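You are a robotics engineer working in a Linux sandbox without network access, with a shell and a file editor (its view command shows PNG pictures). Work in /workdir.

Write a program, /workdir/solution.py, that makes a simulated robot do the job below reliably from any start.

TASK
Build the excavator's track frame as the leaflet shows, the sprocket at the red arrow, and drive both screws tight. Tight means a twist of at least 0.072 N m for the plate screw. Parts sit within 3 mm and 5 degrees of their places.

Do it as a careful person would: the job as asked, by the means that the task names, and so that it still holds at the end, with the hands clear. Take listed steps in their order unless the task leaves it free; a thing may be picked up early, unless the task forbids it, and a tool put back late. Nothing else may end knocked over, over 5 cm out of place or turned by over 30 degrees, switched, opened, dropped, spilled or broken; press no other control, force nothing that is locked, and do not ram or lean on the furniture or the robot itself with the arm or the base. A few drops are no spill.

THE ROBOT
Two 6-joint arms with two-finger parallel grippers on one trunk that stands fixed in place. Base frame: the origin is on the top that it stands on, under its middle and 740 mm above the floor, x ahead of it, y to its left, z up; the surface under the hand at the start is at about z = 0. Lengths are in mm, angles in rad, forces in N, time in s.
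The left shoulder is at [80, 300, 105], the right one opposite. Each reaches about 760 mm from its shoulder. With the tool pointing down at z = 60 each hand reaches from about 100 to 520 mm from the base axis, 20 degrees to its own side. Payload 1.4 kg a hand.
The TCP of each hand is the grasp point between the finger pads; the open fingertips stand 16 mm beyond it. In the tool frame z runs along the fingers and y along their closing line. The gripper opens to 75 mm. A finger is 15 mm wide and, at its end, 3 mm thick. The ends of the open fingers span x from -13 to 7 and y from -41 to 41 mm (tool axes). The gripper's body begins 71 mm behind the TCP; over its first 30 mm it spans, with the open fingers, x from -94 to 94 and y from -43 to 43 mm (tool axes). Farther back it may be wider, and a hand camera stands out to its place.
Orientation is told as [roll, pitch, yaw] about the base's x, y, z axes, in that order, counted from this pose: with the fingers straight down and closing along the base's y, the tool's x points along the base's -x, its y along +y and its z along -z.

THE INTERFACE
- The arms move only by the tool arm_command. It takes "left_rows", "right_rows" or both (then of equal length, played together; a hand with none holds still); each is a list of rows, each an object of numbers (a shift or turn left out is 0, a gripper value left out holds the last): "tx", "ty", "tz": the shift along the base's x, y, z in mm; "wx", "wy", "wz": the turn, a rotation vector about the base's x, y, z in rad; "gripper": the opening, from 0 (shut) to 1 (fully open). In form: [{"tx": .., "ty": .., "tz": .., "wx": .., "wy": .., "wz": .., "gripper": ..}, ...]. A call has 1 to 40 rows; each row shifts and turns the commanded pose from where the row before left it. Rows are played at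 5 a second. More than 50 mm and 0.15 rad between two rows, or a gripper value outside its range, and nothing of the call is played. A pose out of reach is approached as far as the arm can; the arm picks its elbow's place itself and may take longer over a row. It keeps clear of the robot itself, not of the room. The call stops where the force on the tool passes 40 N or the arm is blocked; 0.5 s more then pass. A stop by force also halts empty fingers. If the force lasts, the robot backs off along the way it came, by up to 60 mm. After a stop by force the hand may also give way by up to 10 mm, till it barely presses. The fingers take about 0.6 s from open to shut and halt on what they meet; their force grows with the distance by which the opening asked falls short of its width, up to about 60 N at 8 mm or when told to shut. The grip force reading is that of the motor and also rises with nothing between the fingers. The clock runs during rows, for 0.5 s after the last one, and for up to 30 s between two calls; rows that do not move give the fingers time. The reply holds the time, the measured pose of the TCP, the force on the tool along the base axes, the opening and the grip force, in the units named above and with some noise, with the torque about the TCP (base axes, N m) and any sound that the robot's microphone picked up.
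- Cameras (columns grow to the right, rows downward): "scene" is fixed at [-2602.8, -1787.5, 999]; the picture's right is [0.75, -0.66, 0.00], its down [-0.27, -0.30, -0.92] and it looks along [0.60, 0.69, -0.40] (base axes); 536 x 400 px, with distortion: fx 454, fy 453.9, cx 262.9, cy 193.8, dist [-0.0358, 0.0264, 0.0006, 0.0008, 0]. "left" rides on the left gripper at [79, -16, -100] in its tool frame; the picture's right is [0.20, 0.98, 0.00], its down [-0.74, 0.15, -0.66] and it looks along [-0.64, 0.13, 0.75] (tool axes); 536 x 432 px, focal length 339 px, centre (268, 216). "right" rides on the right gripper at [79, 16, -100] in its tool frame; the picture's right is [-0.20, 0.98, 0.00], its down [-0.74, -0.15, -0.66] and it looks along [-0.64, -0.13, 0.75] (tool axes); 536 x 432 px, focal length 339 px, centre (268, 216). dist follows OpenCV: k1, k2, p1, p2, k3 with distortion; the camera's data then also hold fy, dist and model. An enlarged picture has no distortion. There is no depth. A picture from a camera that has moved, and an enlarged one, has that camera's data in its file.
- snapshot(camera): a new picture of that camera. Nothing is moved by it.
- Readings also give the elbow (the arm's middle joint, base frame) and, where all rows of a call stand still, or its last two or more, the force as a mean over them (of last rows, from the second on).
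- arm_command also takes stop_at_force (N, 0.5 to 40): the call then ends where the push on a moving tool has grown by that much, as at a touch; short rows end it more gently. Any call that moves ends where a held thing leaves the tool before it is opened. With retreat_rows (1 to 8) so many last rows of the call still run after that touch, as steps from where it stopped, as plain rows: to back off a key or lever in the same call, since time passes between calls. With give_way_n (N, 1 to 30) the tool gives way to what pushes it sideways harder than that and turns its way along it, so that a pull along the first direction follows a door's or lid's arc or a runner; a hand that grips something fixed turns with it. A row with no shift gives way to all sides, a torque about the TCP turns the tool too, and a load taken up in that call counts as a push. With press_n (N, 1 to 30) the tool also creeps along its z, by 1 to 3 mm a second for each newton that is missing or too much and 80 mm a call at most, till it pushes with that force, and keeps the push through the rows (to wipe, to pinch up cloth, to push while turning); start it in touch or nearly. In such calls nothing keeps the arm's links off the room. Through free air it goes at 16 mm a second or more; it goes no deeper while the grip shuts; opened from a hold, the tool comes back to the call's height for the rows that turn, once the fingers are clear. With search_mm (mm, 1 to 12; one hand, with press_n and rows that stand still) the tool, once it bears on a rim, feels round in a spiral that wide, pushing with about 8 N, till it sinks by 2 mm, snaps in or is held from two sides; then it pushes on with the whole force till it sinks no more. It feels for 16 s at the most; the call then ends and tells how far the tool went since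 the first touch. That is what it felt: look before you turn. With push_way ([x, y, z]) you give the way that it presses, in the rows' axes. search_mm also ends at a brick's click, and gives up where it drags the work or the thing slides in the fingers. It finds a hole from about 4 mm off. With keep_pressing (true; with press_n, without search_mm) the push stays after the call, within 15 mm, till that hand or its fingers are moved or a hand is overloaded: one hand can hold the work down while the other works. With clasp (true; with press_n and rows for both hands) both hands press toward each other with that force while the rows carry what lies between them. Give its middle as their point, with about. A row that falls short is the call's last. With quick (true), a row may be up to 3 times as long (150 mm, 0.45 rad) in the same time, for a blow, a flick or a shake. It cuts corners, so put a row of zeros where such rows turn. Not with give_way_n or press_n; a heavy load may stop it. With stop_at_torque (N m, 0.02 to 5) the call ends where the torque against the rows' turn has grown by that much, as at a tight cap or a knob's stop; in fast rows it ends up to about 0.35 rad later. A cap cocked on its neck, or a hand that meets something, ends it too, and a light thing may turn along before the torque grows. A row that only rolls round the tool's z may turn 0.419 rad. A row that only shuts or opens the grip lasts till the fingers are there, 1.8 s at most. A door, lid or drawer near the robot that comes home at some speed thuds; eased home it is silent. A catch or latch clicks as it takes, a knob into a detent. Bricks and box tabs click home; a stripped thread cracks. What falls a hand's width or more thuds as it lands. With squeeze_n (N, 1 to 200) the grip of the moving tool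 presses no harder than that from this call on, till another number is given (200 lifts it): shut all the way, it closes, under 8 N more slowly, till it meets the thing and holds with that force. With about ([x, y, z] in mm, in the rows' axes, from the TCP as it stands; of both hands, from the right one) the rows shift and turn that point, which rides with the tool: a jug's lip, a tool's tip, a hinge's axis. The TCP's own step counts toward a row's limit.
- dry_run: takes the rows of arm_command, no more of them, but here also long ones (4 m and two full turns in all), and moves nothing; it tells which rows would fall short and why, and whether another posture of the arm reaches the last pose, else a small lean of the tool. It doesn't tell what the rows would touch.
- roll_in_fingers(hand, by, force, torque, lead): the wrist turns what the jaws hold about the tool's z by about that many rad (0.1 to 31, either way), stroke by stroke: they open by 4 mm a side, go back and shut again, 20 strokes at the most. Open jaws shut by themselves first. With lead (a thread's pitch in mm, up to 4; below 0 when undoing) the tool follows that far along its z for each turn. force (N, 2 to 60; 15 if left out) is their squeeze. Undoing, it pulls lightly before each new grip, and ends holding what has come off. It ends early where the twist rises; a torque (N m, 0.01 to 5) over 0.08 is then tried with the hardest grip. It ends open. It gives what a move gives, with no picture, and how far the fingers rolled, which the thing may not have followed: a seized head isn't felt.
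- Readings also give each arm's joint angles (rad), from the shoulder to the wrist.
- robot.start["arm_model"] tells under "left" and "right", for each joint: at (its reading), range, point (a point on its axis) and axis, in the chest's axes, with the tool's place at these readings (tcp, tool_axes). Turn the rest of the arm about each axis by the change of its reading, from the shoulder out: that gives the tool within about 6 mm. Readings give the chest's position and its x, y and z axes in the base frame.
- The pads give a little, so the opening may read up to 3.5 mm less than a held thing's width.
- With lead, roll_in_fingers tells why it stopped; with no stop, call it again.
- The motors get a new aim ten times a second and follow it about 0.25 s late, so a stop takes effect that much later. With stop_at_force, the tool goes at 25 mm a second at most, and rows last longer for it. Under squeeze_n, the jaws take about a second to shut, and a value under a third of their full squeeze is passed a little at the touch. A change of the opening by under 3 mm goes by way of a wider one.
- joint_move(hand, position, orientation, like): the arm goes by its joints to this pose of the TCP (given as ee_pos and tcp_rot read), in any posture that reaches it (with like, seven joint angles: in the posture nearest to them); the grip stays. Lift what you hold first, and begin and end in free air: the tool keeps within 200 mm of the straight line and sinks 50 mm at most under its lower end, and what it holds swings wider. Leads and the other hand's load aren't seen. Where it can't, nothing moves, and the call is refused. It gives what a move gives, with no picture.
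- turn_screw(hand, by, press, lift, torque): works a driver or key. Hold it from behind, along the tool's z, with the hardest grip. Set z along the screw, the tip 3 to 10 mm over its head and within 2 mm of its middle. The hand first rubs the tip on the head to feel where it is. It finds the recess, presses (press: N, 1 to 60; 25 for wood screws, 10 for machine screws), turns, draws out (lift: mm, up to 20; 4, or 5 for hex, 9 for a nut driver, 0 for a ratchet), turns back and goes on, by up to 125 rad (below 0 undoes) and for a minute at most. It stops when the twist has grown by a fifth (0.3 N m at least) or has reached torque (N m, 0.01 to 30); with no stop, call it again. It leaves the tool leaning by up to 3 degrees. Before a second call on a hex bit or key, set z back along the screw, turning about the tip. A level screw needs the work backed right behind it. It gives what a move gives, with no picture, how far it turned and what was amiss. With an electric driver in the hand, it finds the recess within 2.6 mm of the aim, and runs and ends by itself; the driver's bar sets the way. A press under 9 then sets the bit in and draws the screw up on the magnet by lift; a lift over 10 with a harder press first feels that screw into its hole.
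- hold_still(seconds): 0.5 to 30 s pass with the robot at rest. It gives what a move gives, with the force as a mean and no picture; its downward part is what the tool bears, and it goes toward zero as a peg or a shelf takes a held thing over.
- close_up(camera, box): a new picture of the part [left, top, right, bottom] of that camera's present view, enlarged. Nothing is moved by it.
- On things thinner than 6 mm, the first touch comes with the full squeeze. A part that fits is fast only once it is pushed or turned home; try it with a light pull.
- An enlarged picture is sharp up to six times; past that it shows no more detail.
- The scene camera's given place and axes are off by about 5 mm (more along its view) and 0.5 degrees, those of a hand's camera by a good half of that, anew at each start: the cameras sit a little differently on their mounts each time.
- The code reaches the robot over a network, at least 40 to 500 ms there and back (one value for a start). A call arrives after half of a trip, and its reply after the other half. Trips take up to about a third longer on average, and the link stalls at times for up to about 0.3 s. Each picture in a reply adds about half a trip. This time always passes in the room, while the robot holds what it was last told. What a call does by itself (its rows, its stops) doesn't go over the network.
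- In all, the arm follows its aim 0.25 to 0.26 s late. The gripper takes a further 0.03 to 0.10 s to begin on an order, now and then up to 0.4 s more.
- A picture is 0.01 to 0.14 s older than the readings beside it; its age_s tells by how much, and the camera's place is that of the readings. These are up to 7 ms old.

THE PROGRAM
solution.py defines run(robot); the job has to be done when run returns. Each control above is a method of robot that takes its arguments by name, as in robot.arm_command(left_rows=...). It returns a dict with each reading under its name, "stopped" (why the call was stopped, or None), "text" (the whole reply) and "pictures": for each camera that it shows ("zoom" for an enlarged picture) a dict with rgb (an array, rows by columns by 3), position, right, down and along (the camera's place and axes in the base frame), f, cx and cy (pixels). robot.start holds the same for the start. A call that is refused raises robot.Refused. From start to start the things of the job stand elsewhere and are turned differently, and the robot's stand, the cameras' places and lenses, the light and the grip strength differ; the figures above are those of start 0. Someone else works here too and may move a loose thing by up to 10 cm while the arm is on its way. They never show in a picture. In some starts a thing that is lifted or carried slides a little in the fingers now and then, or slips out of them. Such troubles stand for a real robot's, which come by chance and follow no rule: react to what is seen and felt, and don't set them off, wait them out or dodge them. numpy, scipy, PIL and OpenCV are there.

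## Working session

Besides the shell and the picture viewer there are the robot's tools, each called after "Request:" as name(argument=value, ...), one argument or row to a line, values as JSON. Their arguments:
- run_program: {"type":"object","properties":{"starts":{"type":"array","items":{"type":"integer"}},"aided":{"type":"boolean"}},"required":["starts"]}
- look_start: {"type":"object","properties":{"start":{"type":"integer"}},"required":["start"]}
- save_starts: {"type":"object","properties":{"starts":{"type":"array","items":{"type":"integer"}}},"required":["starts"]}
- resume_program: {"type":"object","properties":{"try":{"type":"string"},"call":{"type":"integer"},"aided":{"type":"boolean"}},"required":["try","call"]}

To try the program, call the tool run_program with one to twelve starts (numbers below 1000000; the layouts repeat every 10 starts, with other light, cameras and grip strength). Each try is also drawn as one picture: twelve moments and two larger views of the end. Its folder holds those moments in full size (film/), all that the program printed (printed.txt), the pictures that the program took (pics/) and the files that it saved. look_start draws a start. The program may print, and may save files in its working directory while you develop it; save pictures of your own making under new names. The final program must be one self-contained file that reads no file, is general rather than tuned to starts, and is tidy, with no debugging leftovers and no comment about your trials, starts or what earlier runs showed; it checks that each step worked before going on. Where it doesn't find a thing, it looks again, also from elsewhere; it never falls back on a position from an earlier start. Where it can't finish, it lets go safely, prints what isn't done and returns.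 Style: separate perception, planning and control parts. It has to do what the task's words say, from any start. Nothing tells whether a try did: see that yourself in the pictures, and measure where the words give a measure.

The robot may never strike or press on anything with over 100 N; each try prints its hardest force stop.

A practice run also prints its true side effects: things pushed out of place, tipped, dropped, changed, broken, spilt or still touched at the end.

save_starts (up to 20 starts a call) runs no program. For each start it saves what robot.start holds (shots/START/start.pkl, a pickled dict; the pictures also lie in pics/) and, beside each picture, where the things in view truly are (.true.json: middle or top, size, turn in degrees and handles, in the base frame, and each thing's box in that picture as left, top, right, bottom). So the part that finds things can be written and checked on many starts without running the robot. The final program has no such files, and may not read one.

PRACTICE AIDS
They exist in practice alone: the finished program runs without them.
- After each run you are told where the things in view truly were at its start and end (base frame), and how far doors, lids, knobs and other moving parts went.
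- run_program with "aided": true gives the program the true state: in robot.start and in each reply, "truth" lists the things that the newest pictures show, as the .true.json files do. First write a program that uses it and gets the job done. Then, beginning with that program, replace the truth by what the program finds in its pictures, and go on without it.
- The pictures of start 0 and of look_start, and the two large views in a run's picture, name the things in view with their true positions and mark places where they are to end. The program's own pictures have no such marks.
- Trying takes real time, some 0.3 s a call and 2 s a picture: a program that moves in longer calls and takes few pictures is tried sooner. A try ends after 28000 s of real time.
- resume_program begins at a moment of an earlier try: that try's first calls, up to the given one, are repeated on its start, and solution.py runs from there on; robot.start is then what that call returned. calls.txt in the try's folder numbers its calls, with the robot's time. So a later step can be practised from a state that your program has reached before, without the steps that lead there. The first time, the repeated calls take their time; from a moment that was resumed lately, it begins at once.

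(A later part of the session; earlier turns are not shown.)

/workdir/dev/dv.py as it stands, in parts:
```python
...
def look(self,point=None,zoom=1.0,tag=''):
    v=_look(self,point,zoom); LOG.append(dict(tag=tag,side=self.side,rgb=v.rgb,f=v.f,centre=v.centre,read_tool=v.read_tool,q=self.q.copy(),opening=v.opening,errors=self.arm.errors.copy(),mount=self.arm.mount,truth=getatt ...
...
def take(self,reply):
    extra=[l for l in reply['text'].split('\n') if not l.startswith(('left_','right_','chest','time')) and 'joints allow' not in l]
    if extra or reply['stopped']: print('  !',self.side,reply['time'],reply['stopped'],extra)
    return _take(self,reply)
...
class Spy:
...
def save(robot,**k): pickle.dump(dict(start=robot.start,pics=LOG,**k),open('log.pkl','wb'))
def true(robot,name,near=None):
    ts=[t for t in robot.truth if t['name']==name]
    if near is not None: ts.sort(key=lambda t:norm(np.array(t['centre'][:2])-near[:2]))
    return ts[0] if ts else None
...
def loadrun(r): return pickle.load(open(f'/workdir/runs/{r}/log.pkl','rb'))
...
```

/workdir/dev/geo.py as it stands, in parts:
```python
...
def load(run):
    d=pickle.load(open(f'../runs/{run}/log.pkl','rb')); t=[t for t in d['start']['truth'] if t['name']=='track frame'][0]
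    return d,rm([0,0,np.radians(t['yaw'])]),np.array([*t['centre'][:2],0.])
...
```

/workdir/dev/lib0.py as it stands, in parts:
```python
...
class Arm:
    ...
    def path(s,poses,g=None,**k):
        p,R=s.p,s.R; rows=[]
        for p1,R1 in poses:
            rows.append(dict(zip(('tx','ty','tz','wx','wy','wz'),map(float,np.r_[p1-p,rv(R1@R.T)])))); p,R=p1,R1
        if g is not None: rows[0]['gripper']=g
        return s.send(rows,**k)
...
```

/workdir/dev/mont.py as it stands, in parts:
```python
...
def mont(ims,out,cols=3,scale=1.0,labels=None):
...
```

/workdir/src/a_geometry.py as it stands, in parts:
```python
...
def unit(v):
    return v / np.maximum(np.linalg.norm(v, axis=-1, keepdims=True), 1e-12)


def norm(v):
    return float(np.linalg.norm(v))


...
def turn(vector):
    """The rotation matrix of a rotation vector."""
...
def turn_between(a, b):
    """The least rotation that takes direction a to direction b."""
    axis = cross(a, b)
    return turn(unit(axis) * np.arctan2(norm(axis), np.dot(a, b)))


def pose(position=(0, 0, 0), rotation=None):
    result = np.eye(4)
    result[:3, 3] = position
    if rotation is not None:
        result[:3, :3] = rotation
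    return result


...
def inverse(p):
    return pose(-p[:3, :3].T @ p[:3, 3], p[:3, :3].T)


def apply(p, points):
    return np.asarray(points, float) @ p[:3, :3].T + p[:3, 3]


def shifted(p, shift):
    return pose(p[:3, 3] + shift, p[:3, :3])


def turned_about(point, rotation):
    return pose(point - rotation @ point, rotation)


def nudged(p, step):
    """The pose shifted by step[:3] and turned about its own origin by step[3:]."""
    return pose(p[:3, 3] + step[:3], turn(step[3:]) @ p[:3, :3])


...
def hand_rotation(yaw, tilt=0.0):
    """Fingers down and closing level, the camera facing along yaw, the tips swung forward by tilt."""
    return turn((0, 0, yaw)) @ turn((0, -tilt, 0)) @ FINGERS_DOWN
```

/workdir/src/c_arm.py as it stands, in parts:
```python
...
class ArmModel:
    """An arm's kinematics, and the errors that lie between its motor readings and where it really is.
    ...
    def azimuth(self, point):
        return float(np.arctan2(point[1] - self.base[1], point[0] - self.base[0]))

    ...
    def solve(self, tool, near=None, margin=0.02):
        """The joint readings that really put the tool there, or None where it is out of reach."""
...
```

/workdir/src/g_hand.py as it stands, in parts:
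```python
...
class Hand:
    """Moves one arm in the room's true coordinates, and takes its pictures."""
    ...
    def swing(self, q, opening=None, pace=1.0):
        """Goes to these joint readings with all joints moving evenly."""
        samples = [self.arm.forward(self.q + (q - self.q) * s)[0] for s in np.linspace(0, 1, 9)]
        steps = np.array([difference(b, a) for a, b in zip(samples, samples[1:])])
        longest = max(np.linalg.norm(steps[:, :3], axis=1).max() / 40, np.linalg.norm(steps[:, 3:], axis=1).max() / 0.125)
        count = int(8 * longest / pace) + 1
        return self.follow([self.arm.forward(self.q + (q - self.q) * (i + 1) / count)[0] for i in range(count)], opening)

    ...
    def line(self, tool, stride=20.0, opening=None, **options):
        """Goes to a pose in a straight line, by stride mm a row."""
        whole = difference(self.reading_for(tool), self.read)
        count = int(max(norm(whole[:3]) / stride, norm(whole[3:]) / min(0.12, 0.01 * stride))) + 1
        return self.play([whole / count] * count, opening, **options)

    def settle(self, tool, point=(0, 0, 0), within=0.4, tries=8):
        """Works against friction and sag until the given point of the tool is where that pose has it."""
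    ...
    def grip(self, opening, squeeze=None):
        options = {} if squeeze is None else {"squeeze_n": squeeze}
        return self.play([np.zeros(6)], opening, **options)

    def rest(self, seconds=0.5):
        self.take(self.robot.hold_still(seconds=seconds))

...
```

View /workdir/start0/pics/000_right.png

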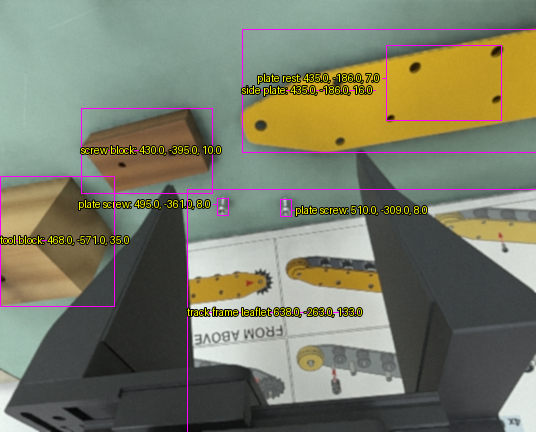

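```bash
cd /workdir; cat > dev/t6.py <<'E'
from dv import *; from mont import mont
d=loadrun('008_start20')
mont([d['pics'][k]['rgb'] for k in (8,9,11,12,14,15,17,18,20,21,23,24)],'/tmp/a.png',4,0.75)
mont([d['pics'][k]['rgb'] for k in (26,27,28,29,43,45,46,47,49)],'/tmp/b.png',3,0.9)
E
cd dev; python t6.py; python -c "
import pickle
L=pickle.load(open('layouts.pkl','rb'))
for t in L[0]: print(t)
"; ls ../start0/pics ../pics ../shots
```

```text
{'name': 'track frame', 'centre': [248.0, -177.0, 18.0], 'size': [268.0, 56.0, 36.0], 'yaw': -95.0, 'tilt': 0, 'foot_top_z': [0.0, 36.0]}
{'name': 'idler wheel', 'centre': [312.0, -535.0, 10.0], 'size': [53.0, 53.0, 20.0], 'yaw': -172.0, 'tilt': 0, 'foot_top_z': [0.0, 20.0]}
{'name': 'side plate', 'centre': [435.0, -186.0, 16.0], 'size': [268.0, 56.0, 4.0], 'yaw': -93.0, 'tilt': 0, 'foot_top_z': [14.0, 18.0]}
{'name': 'plate screw', 'centre': [510.0, -309.0, 8.0], 'size': [9.0, 9.0, 16.0], 'yaw': 112.0, 'tilt': 0, 'foot_top_z': [0.0, 16.0]}
{'name': 'plate screw', 'centre': [495.0, -361.0, 8.0], 'size': [9.0, 9.0, 16.0], 'yaw': 136.0, 'tilt': 0, 'foot_top_z': [0.0, 16.0]}
{'name': 'screw block', 'centre': [430.0, -395.0, 10.0], 'size': [80.0, 44.0, 19.0], 'yaw': -90.0, 'tilt': 0, 'foot_top_z': [0.0, 19.0]}
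{'name': 'plate rest', 'centre': [435.0, -186.0, 7.0], 'size': [120.0, 40.0, 14.0], 'yaw': -93.0, 'tilt': 0, 'foot_top_z': [0.0, 14.0]}
{'name': 'track frame leaflet', 'centre': [638.0, -263.0, 133.0], 'size': [420.0, 193.0, 265.0], 'yaw': -92.0, 'tilt': 0, 'foot_top_z': [0.0, 265.0]}
{'name': 'electric cross screwdriver', 'centre': [470.0, -529.0, 159.0], 'size': [42.0, 42.0, 134.0], 'yaw': -93.0, 'tilt': 0, 'foot_top_z': [92.0, 226.0]}
{'name': 'tool block', 'centre': [468.0, -571.0, 35.0], 'size': [190.0, 70.0, 70.0], 'yaw': -93.0, 'tilt': 0, 'foot_top_z': [0.0, 70.0]}
{'name': 'box of track bolts', 'centre': [700.0, 283.0, 29.0], 'size': [112.0, 70.0, 58.0], 'yaw': -89.0, 'tilt': 0, 'foot_top_z': [0.0, 58.0]}
{'name': 'cross screwdriver', 'centre': [466.0, -612.0, 101.0], 'size': [32.0, 28.0, 190.0], 'yaw': -93.0, 'tilt': 1, 'foot_top_z': [6.0, 196.0]}
{'name': 'box of shims', 'centre': [708.0, 147.0, 25.0], 'size': [104.0, 70.0, 50.0], 'yaw': -88.0, 'tilt': 0, 'foot_top_z': [0.0, 50.0]}
{'name': 'axle bush', 'centre': [339.0, -205.0, 12.0], 'size': [19.0, 19.0, 23.0], 'yaw': -176.0, 'tilt': 0, 'foot_top_z': [0.0, 23.0]}
{'name': 'axle bush', 'centre': [353.0, -136.0, 12.0], 'size': [19.0, 19.0, 23.0], 'yaw': -30.0, 'tilt': 0, 'foot_top_z': [0.0, 23.0]}
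{'name': 'drive sprocket', 'centre': [347.0, -49.0, 10.0], 'size': [58.0, 58.0, 20.0], 'yaw': -14.0, 'tilt': 0, 'foot_top_z': [0.0, 20.0]}
{'name': 'track roller', 'centre': [177.0, -330.0, 12.0], 'size': [24.0, 24.0, 23.0], 'yaw': -150.0, 'tilt': 0, 'foot_top_z': [0.0, 23.0]}
{'name': 'track roller', 'centre': [356.0, 198.0, 12.0], 'size': [24.0, 24.0, 23.0], 'yaw': 156.0, 'tilt': 0, 'foot_top_z': [0.0, 23.0]}
{'name': 'carrier roller', 'centre': [69.0, 151.0, 12.0], 'size': [16.0, 16.0, 23.0], 'yaw': 89.0, 'tilt': 0, 'foot_top_z': [0.0, 23.0]}
{'name': 'track roller', 'centre': [285.0, 167.0, 12.0], 'size': [24.0, 24.0, 23.0], 'yaw': 167.0, 'tilt': 0, 'foot_top_z': [0.0, 23.0]}
{'name': 'track roller', 'centre': [309.0, -372.0, 12.0], 'size': [24.0, 24.0, 23.0], 'yaw': -75.0, 'tilt': 0, 'foot_top_z': [0.0, 23.0]}
{'name': 'carrier roller', 'centre': [298.0, -438.0, 12.0], 'size': [16.0, 16.0, 23.0], 'yaw': 47.0, 'tilt': 0, 'foot_top_z': [0.0, 23.0]}
{'name': 'way bar (green end pushed in: it drives in; red: o', 'centre': [465.0, -529.0, 108.0], 'moves': 'slides', 'axis': [-1.0, 0.06, -0.01], 'now': 5.0, 'shut_open': [-5.0, 5.0]}
{'name': 'electric cross screwdriver shaft', 'centre': [470.0, -529.0, 55.0], 'moves': 'turns', 'axis': [-0.01, 0.0, 1.0], 'pivot': [471.0, -528.0, 6.0], 'now': -0.0, 'shut_open': [0.0, 360.0]}
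../pics:
a.png
b.png
m_left.png
m_right.png
m_scene.png

../shots:
0
1
2
3
4
5
6
7
8
9

../start0/pics:
000_left.json
000_left.png
000_right.json
000_right.png
000_scene.json
000_scene.png
```

View /tmp/a.png

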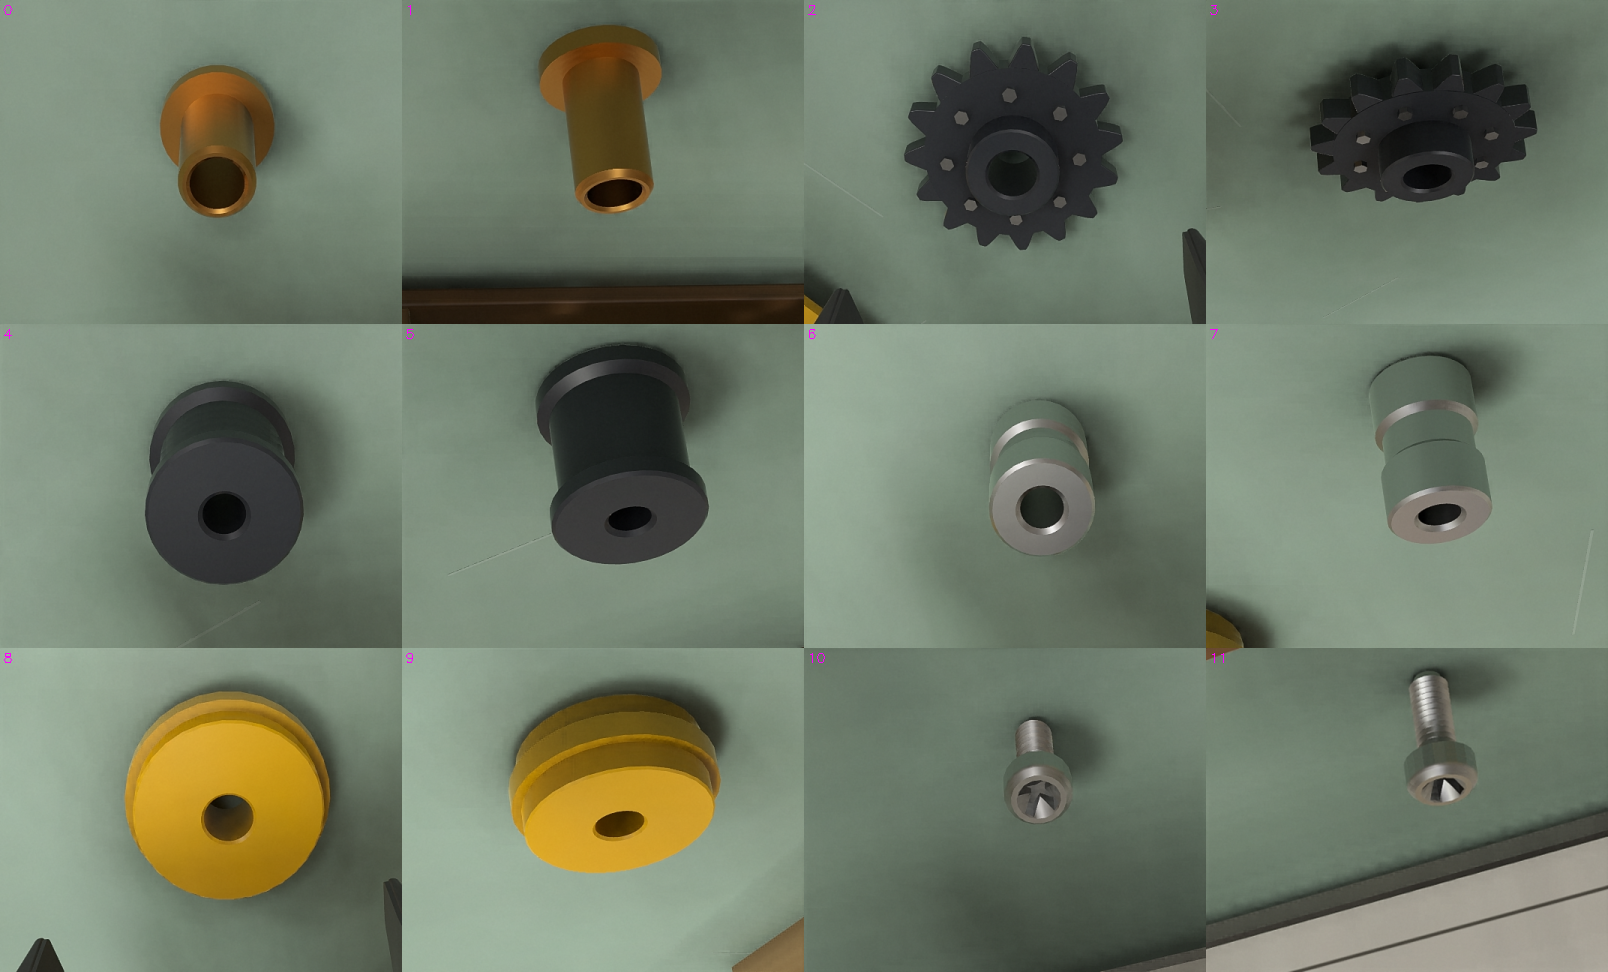

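View /tmp/b.png

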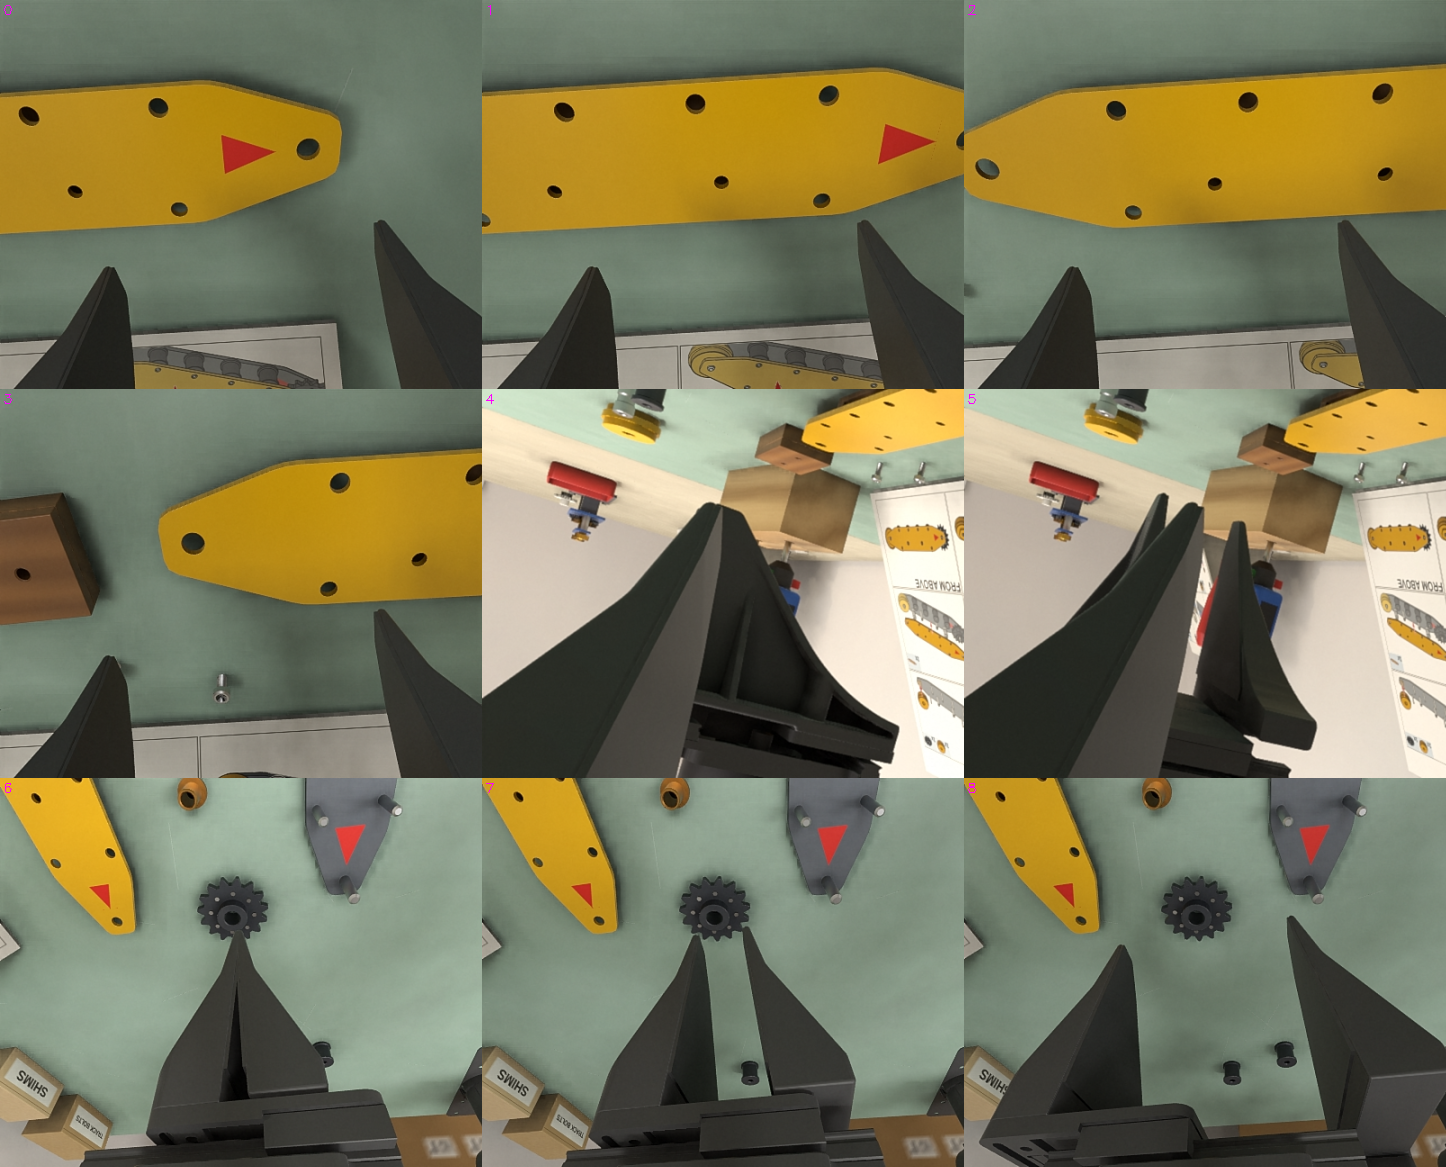

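```bash
cd /workdir; cat >> dev/dv.py <<'E'
def resumed(robot,name='cal20'):
    c=pickle.load(open(f'/workdir/dev/{name}.pkl','rb')); now=robot.start; robot.start=c['start']
    H=Hand(robot,'right'); L=Hand(robot,'left'); H.take(now); L.take(now); H.arm.errors=c['errors']
    return H,L,c
def show(H,tag=''):
    T=H.tool; print(tag,'t',H.reply['time'],'pos',T[:3,3],'z',T[:3,2],'F',H.force,'open',H.opening,'grip',H.reply[H.side+'_grasp_force'])
def lookat(L,point,yaw,tilt,dist,opening=75):
    R=hand_rotation(yaw,tilt); cam=R@L.arm.mount[:3,:3]
    T=pose(np.array(point)-R@L.arm.mount[:3,3]-dist*cam[:,2]+dist*0.3*cam[:,1],R); q=L.arm.solve(T)
    if q is None: print('no lookat'); return
    L.swing(q,opening); L.rest()
E
cat > solution.py <<'E'
import sys; sys.path.insert(0,'/workdir/dev')
from dv import *
def run(robot):
    robot=Spy(robot); H,L,c=resumed(robot)
    T=pose((230,-330,130),hand_rotation(0,0)); H.swing(H.arm.solve(T),75); H.rest()
    for o in (75,40,10):
        H.grip(o); H.rest()
        for s in (-1,1): H.look(apply(H.tool,(-3,s*(o/2+1),8)),6,'tip')
    H.grip(75)
    D=np.array([470,-529,185.]); R=hand_rotation(np.radians(-3),1.0)
    T=pose(D,R); T0=shifted(T,-90*R[:,2]); print(H.arm.solve(T),H.arm.solve(T0),H.arm.solve(shifted(T,80*UP)))
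    H.swing(H.arm.solve(T0)); H.settle(T0); H.look(tag='drv')
    lookat(L,(480,-400,100),-1.2,0.6,550)
    L.look(tag='L')
    H.line(T,15); H.settle(T); show(H,'at'); H.look(tag='drv')
    H.grip(0,200); H.rest(); show(H,'gripped'); H.look(tag='drv'); L.look(D,2,'L')
    H.line(shifted(T,85*UP),10); show(H,'lifted'); H.rest(); show(H); L.look(D,2,'L')
    print(robot.n,[t for t in robot.truth if 'electric' in t['name'] or 'bar' in t['name']])
    save(robot)
E
cd dev; python -c "
from dv import *
c=pickle.load(open('cal20.pkl','rb')); a=ArmModel(c['start'],'right'); print(a.low,a.high,a.points,a.axes,a.rest)
for t in (0.2,0.3,0.4,0.5,0.6,0.8,1.0):
  print(t,[max([z for z in range(0,500,10) if a.solve(pose((60+r,-300,z),hand_rotation(0,t))) is not None] or [0]) for r in (150,200,250,300,350,400,450,500,550,600)])
"
```

```text
[-2.58 -1.54  0.03 -1.54  0.03 -2.06] [3.02 2.06 3.05 1.54 3.11 2.06] [[  60.1 -300.    64. ]
 [  80.1 -299.9  104.9]
 [ 190.9 -299.4  344.6]
 [ 441.7 -298.3  371.4]
 [ 481.2 -298.2  297.4]
 [ 441.7 -298.2  262.1]] [[ 0.    0.    1.  ]
 [-0.    1.    0.  ]
 [-0.    1.    0.  ]
 [-0.    1.    0.  ]
 [-1.   -0.   -0.  ]
 [ 0.    0.01 -1.  ]] [0.   0.43 1.27 1.44 1.57 0.  ]
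0.2 [190, 210, 210, 210, 200, 170, 130, 60, 0, 0]
0.3 [210, 230, 240, 240, 230, 210, 170, 110, 0, 0]
0.4 [230, 250, 260, 260, 260, 240, 210, 150, 60, 0]
0.5 [250, 280, 290, 290, 290, 270, 240, 190, 120, 0]
0.6 [270, 300, 310, 320, 310, 300, 270, 230, 160, 70]
0.8 [330, 360, 370, 380, 370, 360, 330, 290, 240, 170]
1.0 [390, 410, 430, 430, 420, 410, 380, 350, 310, 260]
```

Request:
resume_program(
  try="008_start20",
  call=24,
  aided=true,
)

```text
start 20: the program ran to its end; ended at 70 s after 37 calls; force stops 0; side effects: tf tools power is still touched; picture: runs/009_start20/film.png
truly, at the start (base frame, mm): track frame middle [248.0, -177.0, 18.0], turned -95.0 degrees; idler wheel middle [312.0, -535.0, 10.0], turned -172.0 degrees; side plate middle [435.0, -186.0, 16.0], turned -93.0 degrees; plate screw middle [510.0, -309.0, 8.0], turned 112.0 degrees; plate screw middle [495.0, -361.0, 8.0], turned 136.0 degrees; screw block middle [430.0, -395.0, 10.0], turned -90.0 degrees; plate rest middle [435.0, -186.0, 7.0], turned -93.0 degrees; track frame leaflet middle [638.0, -263.0, 133.0], turned -92.0 degrees; electric cross screwdriver middle [470.0, -529.0, 159.0], turned -93.0 degrees; electric cross screwdriver shaft middle [470.0, -529.0, 55.0], turned to -0.0 degrees (shut 0.0, open 360.0); tool block middle [468.0, -571.0, 35.0], turned -93.0 degrees; box of track bolts middle [700.0, 283.0, 29.0], turned -89.0 degrees; cross screwdriver middle [466.0, -612.0, 101.0], turned -93.0 degrees; box of shims middle [708.0, 147.0, 25.0], turned -88.0 degrees
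truly, at the end (base frame, mm): track frame middle [248.0, -177.0, 18.0], turned -95.0 degrees; idler wheel middle [312.0, -535.0, 10.0], turned -172.0 degrees; side plate middle [435.0, -186.0, 16.0], turned -93.0 degrees; electric cross screwdriver middle [460.0, -539.0, 235.0], turned -95.0 degrees; cross screwdriver middle [461.0, -618.0, 101.0], turned -88.0 degrees; tool block middle [458.0, -577.0, 35.0], turned -88.0 degrees; screw block middle [430.0, -395.0, 10.0], turned -90.0 degrees; box of track bolts middle [700.0, 283.0, 29.0], turned -89.0 degrees; box of shims middle [708.0, 147.0, 25.0], turned -88.0 degrees; track frame leaflet middle [638.0, -263.0, 133.0], turned -92.0 degrees
truly, parts that move: electric cross screwdriver shaft turns from 0 (shut) to 360 (open) degrees: -0 at the start, -0 to -0 on the way, -0 at the end
  ! right 34.5 None ['taken']
  ! left 34.5 None ['taken']
[-0.67  0.15  1.66  0.42  1.05 -0.41] [-0.8  -0.05  1.67  0.67  0.95 -0.51] [-0.67  0.19  1.29  0.75  1.05 -0.41]
no lookat
at t 62.3 pos [ 470.29 -529.09  184.75] z [ 0.84 -0.04 -0.54] F [-3.5  2.4 -1.3] open 75.1 grip 0.0
gripped t 65.4 pos [ 471.36 -526.67  185.36] z [ 0.84 -0.03 -0.54] F [-2.   1.9 -0.4] open 41.6 grip 59.5
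lifted t 68.7 pos [ 465.58 -529.52  262.77] z [ 0.82 -0.06 -0.57] F [-5.7  5.2 -8.7] open 41.6 grip 60.2
 t 69.9 pos [ 465.79 -529.73  262.75] z [ 0.82 -0.06 -0.57] F [-3.3  3.1 -7.2] open 41.6 grip 60.3
37 [{'name': 'electric cross screwdriver', 'centre': [460.0, -539.0, 235.0], 'size': [42.0, 42.0, 134.0], 'yaw': -95.0, 'tilt': 2, 'foot_top_z': [167.0, 303.0]}]
```

```bash
cd /workdir/dev; cat > sh.py <<'E'
import sys
from dv import *; from mont import mont
d=loadrun(sys.argv[1]); a=sys.argv[2] if len(sys.argv)>2 else ':'
n=len(d['pics']); ks=[]
for part in a.split(','):
    if ':' in part: ks+=list(range(n))[slice(*[int(x) if x else None for x in part.split(':')])]
    elif part.lstrip('-').isdigit(): ks.append(int(part)%n)
    else: ks+=[k for k in range(n) if d['pics'][k]['tag'].startswith(part)]
cols=int(sys.argv[3]) if len(sys.argv)>3 else 4; sc=float(sys.argv[4]) if len(sys.argv)>4 else 0.7
mont([d['pics'][k]['rgb'] for k in ks],'/tmp/a.png',cols,sc,[f"{k} {d['pics'][k]['tag']}" for k in ks])
E
python sh.py 009_start20 : 4 0.7
```

```text
(no output)
```

View /tmp/a.png

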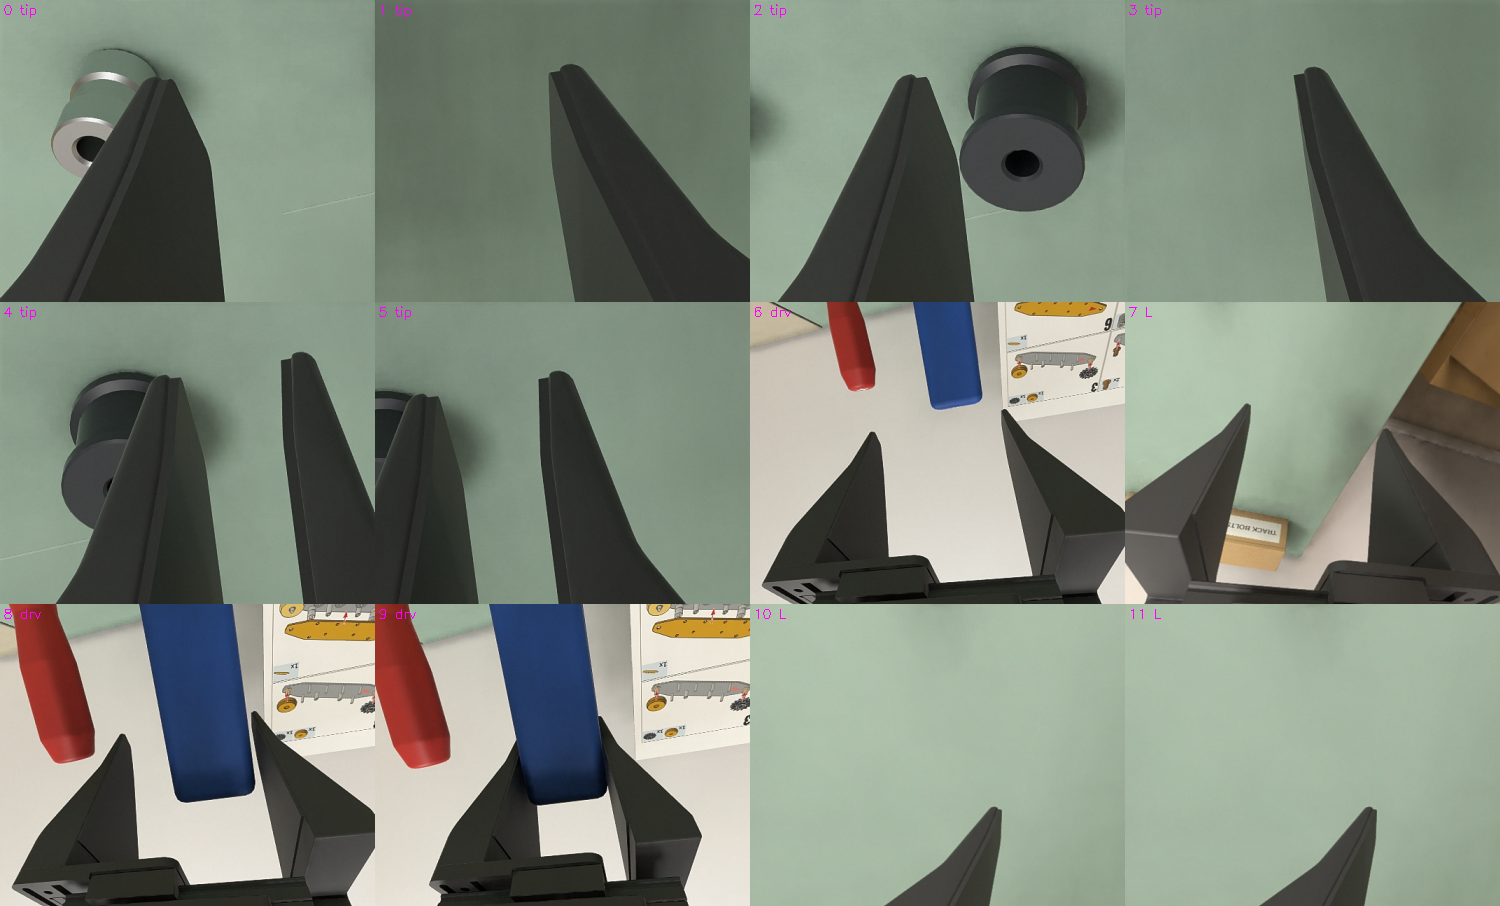

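```bash
cd /workdir; cat > solution.py <<'E'
import sys; sys.path.insert(0,'/workdir/dev')
from dv import *
def tipof(robot,L):
    L.look(np.array([500,-320,40.]),3,'L'); s=true(robot,'electric cross screwdriver shaft'); print(s, true(robot,'plate screw',np.array([510,-309]))); return np.array(s['pivot'],float),np.array(s['axis'])
def run(robot):
    robot=Spy(robot); H,L,c=resumed(robot)
    for yaw,tilt,dist in ((-1.2,0.6,550),(-1.0,0.5,450),(-0.9,0.5,420),(-0.8,0.4,380)):
        q0=L.q.copy(); lookat(L,(500,-320,40),yaw,tilt,dist)
        if norm(L.q-q0)>0.1: break
    T=H.tool; T=shifted(T,[45,215,0]); T=pose(T[:3,3],turn((0,0,0.05))@T[:3,:3]); H.line(T,25); H.settle(T); T=shifted(T,[0,0,-40]); H.line(T); H.settle(T)
    for z in (35,26,23):
        tip,ax=tipof(robot,L)
        T=shifted(turned_about(tip,turn_between(unit(ax),UP))@H.tool,np.array([510,-309,z])-tip); H.line(T,8); H.settle(T,apply(inverse(T),(510,-309,z)))
    tipof(robot,L); show(H); print('calls',robot.n)
    try:
        r=robot.turn_screw(hand='right',by=3.0,press=5,lift=15); H.take(r); print(r['text'][-600:])
    except robot.Refused as e: print('refused',e)
    show(H); tipof(robot,L)
    save(robot)
E
```

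```text
(no output)
```

Request:
resume_program(
  try="009_start20",
  call=61,
  aided=true,
)

```text
start 20: the program crashed; ended at 89 s after 19 calls; force stops 0; side effects: tf tools power is still touched; picture: runs/010_start20/film.png
truly, at the start (base frame, mm): track frame middle [248.0, -177.0, 18.0], turned -95.0 degrees; idler wheel middle [312.0, -535.0, 10.0], turned -172.0 degrees; side plate middle [435.0, -186.0, 16.0], turned -93.0 degrees; plate screw middle [510.0, -309.0, 8.0], turned 112.0 degrees; plate screw middle [495.0, -361.0, 8.0], turned 136.0 degrees; screw block middle [430.0, -395.0, 10.0], turned -90.0 degrees; plate rest middle [435.0, -186.0, 7.0], turned -93.0 degrees; track frame leaflet middle [638.0, -263.0, 133.0], turned -92.0 degrees; electric cross screwdriver middle [470.0, -529.0, 159.0], turned -93.0 degrees; electric cross screwdriver shaft middle [470.0, -529.0, 55.0], turned to -0.0 degrees (shut 0.0, open 360.0); tool block middle [468.0, -571.0, 35.0], turned -93.0 degrees; box of track bolts middle [700.0, 283.0, 29.0], turned -89.0 degrees; cross screwdriver middle [466.0, -612.0, 101.0], turned -93.0 degrees; box of shims middle [708.0, 147.0, 25.0], turned -88.0 degrees
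truly, at the end (base frame, mm): track frame middle [248.0, -177.0, 18.0], turned -95.0 degrees; idler wheel middle [312.0, -535.0, 10.0], turned -172.0 degrees; side plate middle [435.0, -186.0, 16.0], turned -93.0 degrees; electric cross screwdriver middle [510.0, -319.0, 196.0], turned -92.0 degrees; track frame leaflet middle [638.0, -263.0, 133.0], turned -92.0 degrees; screw block middle [430.0, -395.0, 10.0], turned -90.0 degrees; box of track bolts middle [700.0, 283.0, 29.0], turned -89.0 degrees; cross screwdriver middle [461.0, -618.0, 101.0], turned -88.0 degrees; tool block middle [458.0, -577.0, 35.0], turned -88.0 degrees; box of shims middle [708.0, 147.0, 25.0], turned -88.0 degrees
truly, parts that move: electric cross screwdriver shaft turns from 0 (shut) to 360 (open) degrees: -0 at the start, -0 to -0 on the way, -0 at the end
  ! right 70.1 None ['2.00 times; it has an f, cx and cy of its own']
  ! left 70.1 None ['2.00 times; it has an f, cx and cy of its own']
no lookat
no lookat
no lookat
no lookat
None None
Traceback (most recent call last):
  File "solution.py", line 12, in run
    tip,ax=tipof(robot,L)
           ~~~~~^^^^^^^^^
  File "solution.py", line 4, in tipof
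    L.look(np.array([500,-320,40.]),3,'L'); s=true(robot,'electric cross screwdriver shaft'); print(s, true(robot,'plate screw',np.array([510,-309]))); return np.array(s['pivot'],float),np.array(s['axis'])
                                                                                                                                                                        ~^^^^^^^^^
TypeError: 'NoneType' object is not subscriptable
```

```bash
cd /workdir; tail -3 runs/009_start20/calls.txt
```

```text
59 68.7 s arm_command
60 69.9 s hold_still
61 70.1 s close_up
```

```bash
cd /workdir; cat >> dev/dv.py <<'E'
def lookat(L,point,yaw=None,dist=400,opening=75,zmin=90):
    best=None
    yaw=L.arm.azimuth(point) if yaw is None else yaw
    for dy,tilt,dd in itertools.product((0,-.2,.2,-.4,.4),(0.5,0.3,0.7,0.1),(0,50,-50,100,150,200)):
        R=hand_rotation(yaw+dy,tilt); cam=R@L.arm.mount[:3,:3]
        T=pose(np.array(point)-R@L.arm.mount[:3,3]-(dist+dd)*unit(cam[:,2]-0.3*cam[:,1]),R); q=L.arm.solve(T)
        if q is not None and T[2,3]>zmin: L.swing(q,opening); L.rest(); return
    print('no lookat')
E
python - <<'E'
s=open('/workdir/solution.py').read()
a=s.index('    for yaw,tilt,dist'); b=s.index('    T=H.tool;')
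s=s[:a]+'    lookat(L,(500,-320,40),dist=380)\n'+s[b:]
s=s.replace("L.look(np.array([500,-320,40.]),3,'L')","L.look(np.array([500,-320,60.]),2,'L')")
open('/workdir/solution.py','w').write(s)
E
```

```text
(no output)
```

Request:
resume_program(
  try="009_start20",
  call=61,
  aided=true,
)

```text
start 20: the program ran to its end; ended at 211 s after 53 calls; force stops 0; side effects: tf tools power is still touched; picture: runs/011_start20/film.png
truly, at the start (base frame, mm): track frame middle [248.0, -177.0, 18.0], turned -95.0 degrees; idler wheel middle [312.0, -535.0, 10.0], turned -172.0 degrees; side plate middle [435.0, -186.0, 16.0], turned -93.0 degrees; plate screw middle [510.0, -309.0, 8.0], turned 112.0 degrees; plate screw middle [495.0, -361.0, 8.0], turned 136.0 degrees; screw block middle [430.0, -395.0, 10.0], turned -90.0 degrees; plate rest middle [435.0, -186.0, 7.0], turned -93.0 degrees; track frame leaflet middle [638.0, -263.0, 133.0], turned -92.0 degrees; electric cross screwdriver middle [470.0, -529.0, 159.0], turned -93.0 degrees; electric cross screwdriver shaft middle [470.0, -529.0, 55.0], turned to -0.0 degrees (shut 0.0, open 360.0); tool block middle [468.0, -571.0, 35.0], turned -93.0 degrees; box of track bolts middle [700.0, 283.0, 29.0], turned -89.0 degrees; cross screwdriver middle [466.0, -612.0, 101.0], turned -93.0 degrees; box of shims middle [708.0, 147.0, 25.0], turned -88.0 degrees
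truly, at the end (base frame, mm): track frame middle [248.0, -177.0, 18.0], turned -95.0 degrees; idler wheel middle [312.0, -535.0, 10.0], turned -172.0 degrees; side plate middle [434.0, -186.0, 16.0], turned -94.0 degrees; plate screw middle [510.0, -309.0, 8.0], turned 112.0 degrees; plate screw middle [495.0, -361.0, 8.0], turned 136.0 degrees; electric cross screwdriver middle [553.0, -302.0, 189.0], turned -93.0 degrees; way bar (green end pushed in: it drives in; red: o middle [529.0, -303.0, 144.0], slid to 5.0 (shut -5.0, open 5.0); electric cross screwdriver shaft middle [513.0, -304.0, 93.0], turned to -23.2 degrees (shut 0.0, open 360.0); track frame leaflet middle [638.0, -263.0, 133.0], turned -92.0 degrees; screw block middle [430.0, -395.0, 10.0], turned -90.0 degrees; cross screwdriver middle [461.0, -618.0, 101.0], turned -88.0 degrees; tool block middle [458.0, -577.0, 35.0], turned -88.0 degrees
truly, parts that move: electric cross screwdriver shaft turns from 0 (shut) to 360 (open) degrees: -0 at the start, -23.2 to -0 on the way, -23.2 at the end; way bar (green end pushed in: it drives in; red: o slides from -5 (shut) to 5 (open) mm: 5 at the start, 5 to 5 on the way, 5 at the end
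s own']
{'name': 'electric cross screwdriver shaft', 'centre': [507.0, -319.0, 93.0], 'moves': 'turns', 'axis': [0.04, -0.01, 1.0], 'pivot': [505.0, -318.0, 44.0], 'now': -0.2, 'shut_open': [0.0, 360.0]} {'name': 'plate screw', 'centre': [510.0, -309.0, 8.0], 'size': [9.0, 9.0, 16.0], 'yaw': 112.0, 'tilt': 0, 'foot_top_z': [0.0, 16.0]}
{'name': 'electric cross screwdriver shaft', 'centre': [511.0, -309.0, 83.0], 'moves': 'turns', 'axis': [0.0, 0.0, 1.0], 'pivot': [511.0, -309.0, 34.0], 'now': -0.2, 'shut_open': [0.0, 360.0]} {'name': 'plate screw', 'centre': [510.0, -309.0, 8.0], 'size': [9.0, 9.0, 16.0], 'yaw': 112.0, 'tilt': 0, 'foot_top_z': [0.0, 16.0]}
{'name': 'electric cross screwdriver shaft', 'centre': [509.0, -309.0, 73.0], 'moves': 'turns', 'axis': [0.01, 0.0, 1.0], 'pivot': [509.0, -309.0, 24.0], 'now': -0.2, 'shut_open': [0.0, 360.0]} {'name': 'plate screw', 'centre': [510.0, -309.0, 8.0], 'size': [9.0, 9.0, 16.0], 'yaw': 112.0, 'tilt': 0, 'foot_top_z': [0.0, 16.0]}
{'name': 'electric cross screwdriver shaft', 'centre': [510.0, -308.0, 73.0], 'moves': 'turns', 'axis': [-0.01, 0.0, 1.0], 'pivot': [511.0, -308.0, 24.0], 'now': -0.2, 'shut_open': [0.0, 360.0]} {'name': 'plate screw', 'centre': [510.0, -309.0, 8.0], 'size': [9.0, 9.0, 16.0], 'yaw': 112.0, 'tilt': 0, 'foot_top_z': [0.0, 16.0]}
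 t 119.2 pos [ 506.91 -303.36  202.51] z [ 0.85 -0.02 -0.53] F [-2.2  0.8 -3.6] open 41.6 grip 60.2
calls 51
  ! right 210.8 None ['turned: 0.0']
.01]
left_opening: 75.1
left_grasp_force: 0.0
left_joint angles: [0.991, 0.668, 0.0, 0.827, 0.946, 1.597, 0.031]
left_elbow: [159.8, 146.1, 312.1]
right_ee_pos: [563.4, -303.2, 223.3]
right_tcp_rot: [-0.078, -0.618, 0.044]
right_contact_force: [-1.9, 1.2, -4.9]
right_mean force: [-1.61, 0.13, -4.92]
right_torque: [-0.02, -0.01, 0.01]
right_opening: 41.6
right_grasp_force: 60.3
right_joint angles: [0.016, 0.686, 0.0, 0.56, 1.278, 1.634, -0.021]
right_elbow: [247.1, -296.8, 308.9]
chest position: [0.1, 0.0, 104.9]
chest axes: [[1.0, 0.0, -0.0001], [0.0, 1.0, 0.0], [0.0001, 0.0, 1.0]]
turned: 0.0
 t 210.8 pos [ 568.96 -296.45  211.67] z [ 0.57 -0.07 -0.82] F [-1.9  1.2 -4.9] open 41.6 grip 60.3
{'name': 'electric cross screwdriver shaft', 'centre': [513.0, -304.0, 93.0], 'moves': 'turns', 'axis': [0.38, 0.02, 0.93], 'pivot': [495.0, -305.0, 48.0], 'now': -23.2, 'shut_open': [0.0, 360.0]} {'name': 'plate screw', 'centre': [510.0, -309.0, 8.0], 'size': [9.0, 9.0, 16.0], 'yaw': 112.0, 'tilt': 0, 'foot_top_z': [0.0, 16.0]}
```

```bash
cd /workdir/dev; cat > t6.py <<'E'
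from dv import *; from mont import mont
d=loadrun('009_start20')
ims=[]
for k,(x,y) in enumerate([(232,115),(265,100),(240,110),(258,103),(245,110),(255,103)]):
    im=d['pics'][k]['rgb'][y-25:y+45,x-35:x+35]; im=(255*(im/255.)**0.6).astype(np.uint8)
    im=cv2.resize(im,None,fx=5,fy=5,interpolation=cv2.INTER_CUBIC)
    for i in range(0,70,10):
        cv2.line(im,(i*5+2,340),(i*5+2,350),(255,0,0)); cv2.line(im,(0,i*5+2),(10,i*5+2),(255,0,0))
    ims.append(im); print(k,x-35,y-25,d['pics'][k]['opening'],d['pics'][k]['f'],d['pics'][k]['centre'])
mont(ims,'/tmp/a.png',3)
E
python t6.py
```

```text
0 197 90 75.1 2036.6 [784.4 295.3]
1 230 75 75.1 2036.6 [-295.6  471.1]
2 205 85 40.0 2036.6 [552.8 333.1]
3 223 78 40.0 2036.6 [-35.8 429.1]
4 210 85 10.0 2035.1 [347.8 366.6]
5 220 78 10.0 2035.1 [180.  393.6]
```

View /tmp/a.png

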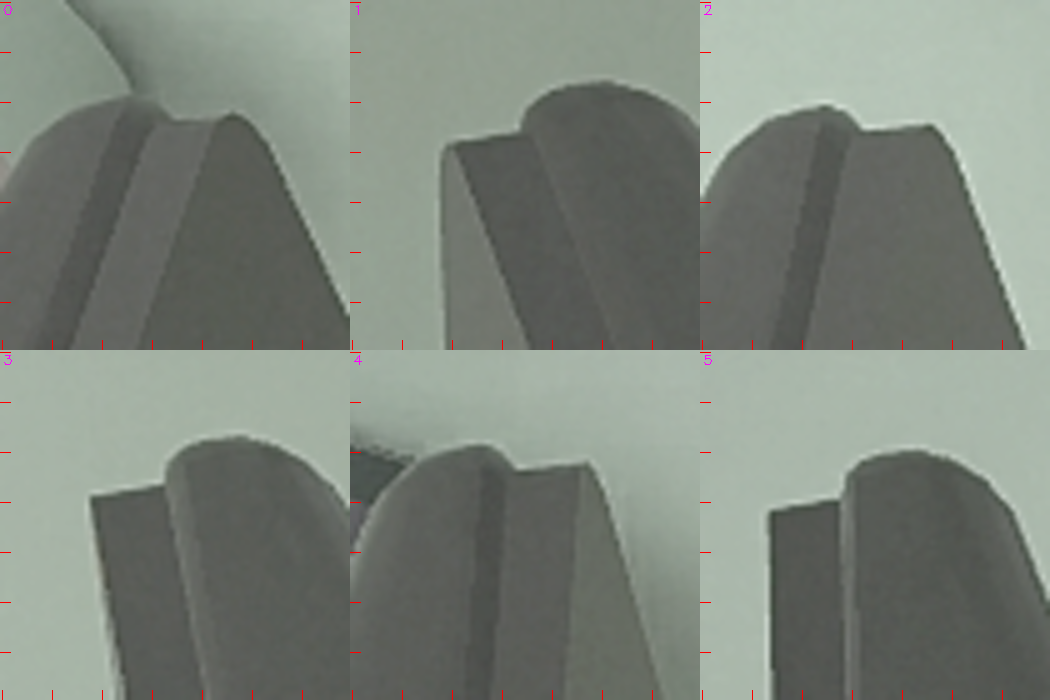

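```bash
cd /workdir/dev; cat > t6.py <<'E'
from dv import *; from mont import mont
d=loadrun('009_start20')
px=np.array([(243.2,112.2),(249.6,103.4),(251,109.6),(240.6,107),(257,107.2),(233.2,109.8)])
M=d['pics'][0]['mount']; print(M)
def res(x):
    r=[]
    for k in range(6):
        p=d['pics'][k]; s=(-1,1)[k%2]
        P=apply(inverse(nudged(M,np.r_[0,0,0,x[4],0,x[5]])),x[:3]+np.array([0,s*(p['opening']/2+x[3]),0]))
        r+=list(P[:2]/P[2]*p['f']+p['centre']-px[k])
    return r
o=least_squares(res,[-3,0,15,0,0,0]); print(o.x[:4],np.degrees(o.x[4:]),o.fun, d['pics'][0]['errors'][12:15])
# silhouettes at full opening, on the plane x = const
x=o.x; C=nudged(M,np.r_[0,0,0,x[4],0,x[5]])
for k in (0,1,2,3):
    p=d['pics'][k]; s=(-1,1)[k%2]; g=p['rgb'].astype(float).mean(2)
    m=(g<(75 if k!=1 else 70)).astype(np.uint8)
    out=[]
    for row in range(int(px[k][1])+4,431,30):
        n,lab=cv2.connectedComponents(m); xs=np.nonzero(lab[row]==lab[300,int(px[k][0])+(-20 if s<0 else 60)])[0]
        u=xs.max()+.5 if s<0 else xs.min()-.5
        ray=C[:3,:3]@np.r_[(np.array([u,row])-p['centre'])/p['f'],1]; t=(x[1]+s*(p['opening']/2+x[3])-C[1,3])/ray[1]
        out.append((C[:3,3]+t*ray-x[:3])[[0,2]])
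    print(k,np.array(out).T)
E
python t6.py
```

```text
[[ -0.2   -0.74  -0.64  78.4 ]
 [  0.98  -0.15  -0.13  15.7 ]
 [ -0.    -0.66   0.75 -99.72]
 [  0.     0.     0.     1.  ]]
[ 3.59 -2.45 16.03 -0.01] [0.68 0.1 ] [ 0.03  0.12  0.14 -0.04 -0.19 -0.15 -0.42  0.16  0.14  0.01  0.29 -0.1 ] [ 2.47  1.99 -6.62]
0 [[ -0.71  -3.39  -6.15  -8.97 -11.35 -12.86 -14.49 -15.98 -17.48 -18.96 -20.44]
 [  0.51   0.49   0.48   0.46  -0.16  -1.84  -3.37  -5.04  -6.7   -8.36 -10.01]]
1 [[ -0.84  -3.21  -5.64  -8.13 -10.4  -12.41 -13.86 -15.   -16.44 -17.86 -19.29]
 [  0.91   0.97   1.03   1.1    0.76   0.01  -1.54  -3.48  -5.01  -6.54  -8.07]]
2 [[ -0.51  -3.25  -5.91  -8.63 -11.06 -12.64 -14.04 -15.62 -17.   -18.56 -19.94]
 [  0.28   0.47   0.45   0.43  -0.03  -1.57  -3.32  -4.85  -6.58  -8.1   -9.81]]
3 [[  1.71   1.43   1.17   0.91   5.11  10.52  16.43  21.17  24.07  27.47  30.35]
 [ -3.11  -6.21  -9.21 -12.11 -21.   -31.02 -41.16 -49.31 -54.78 -60.57 -65.47]]
```

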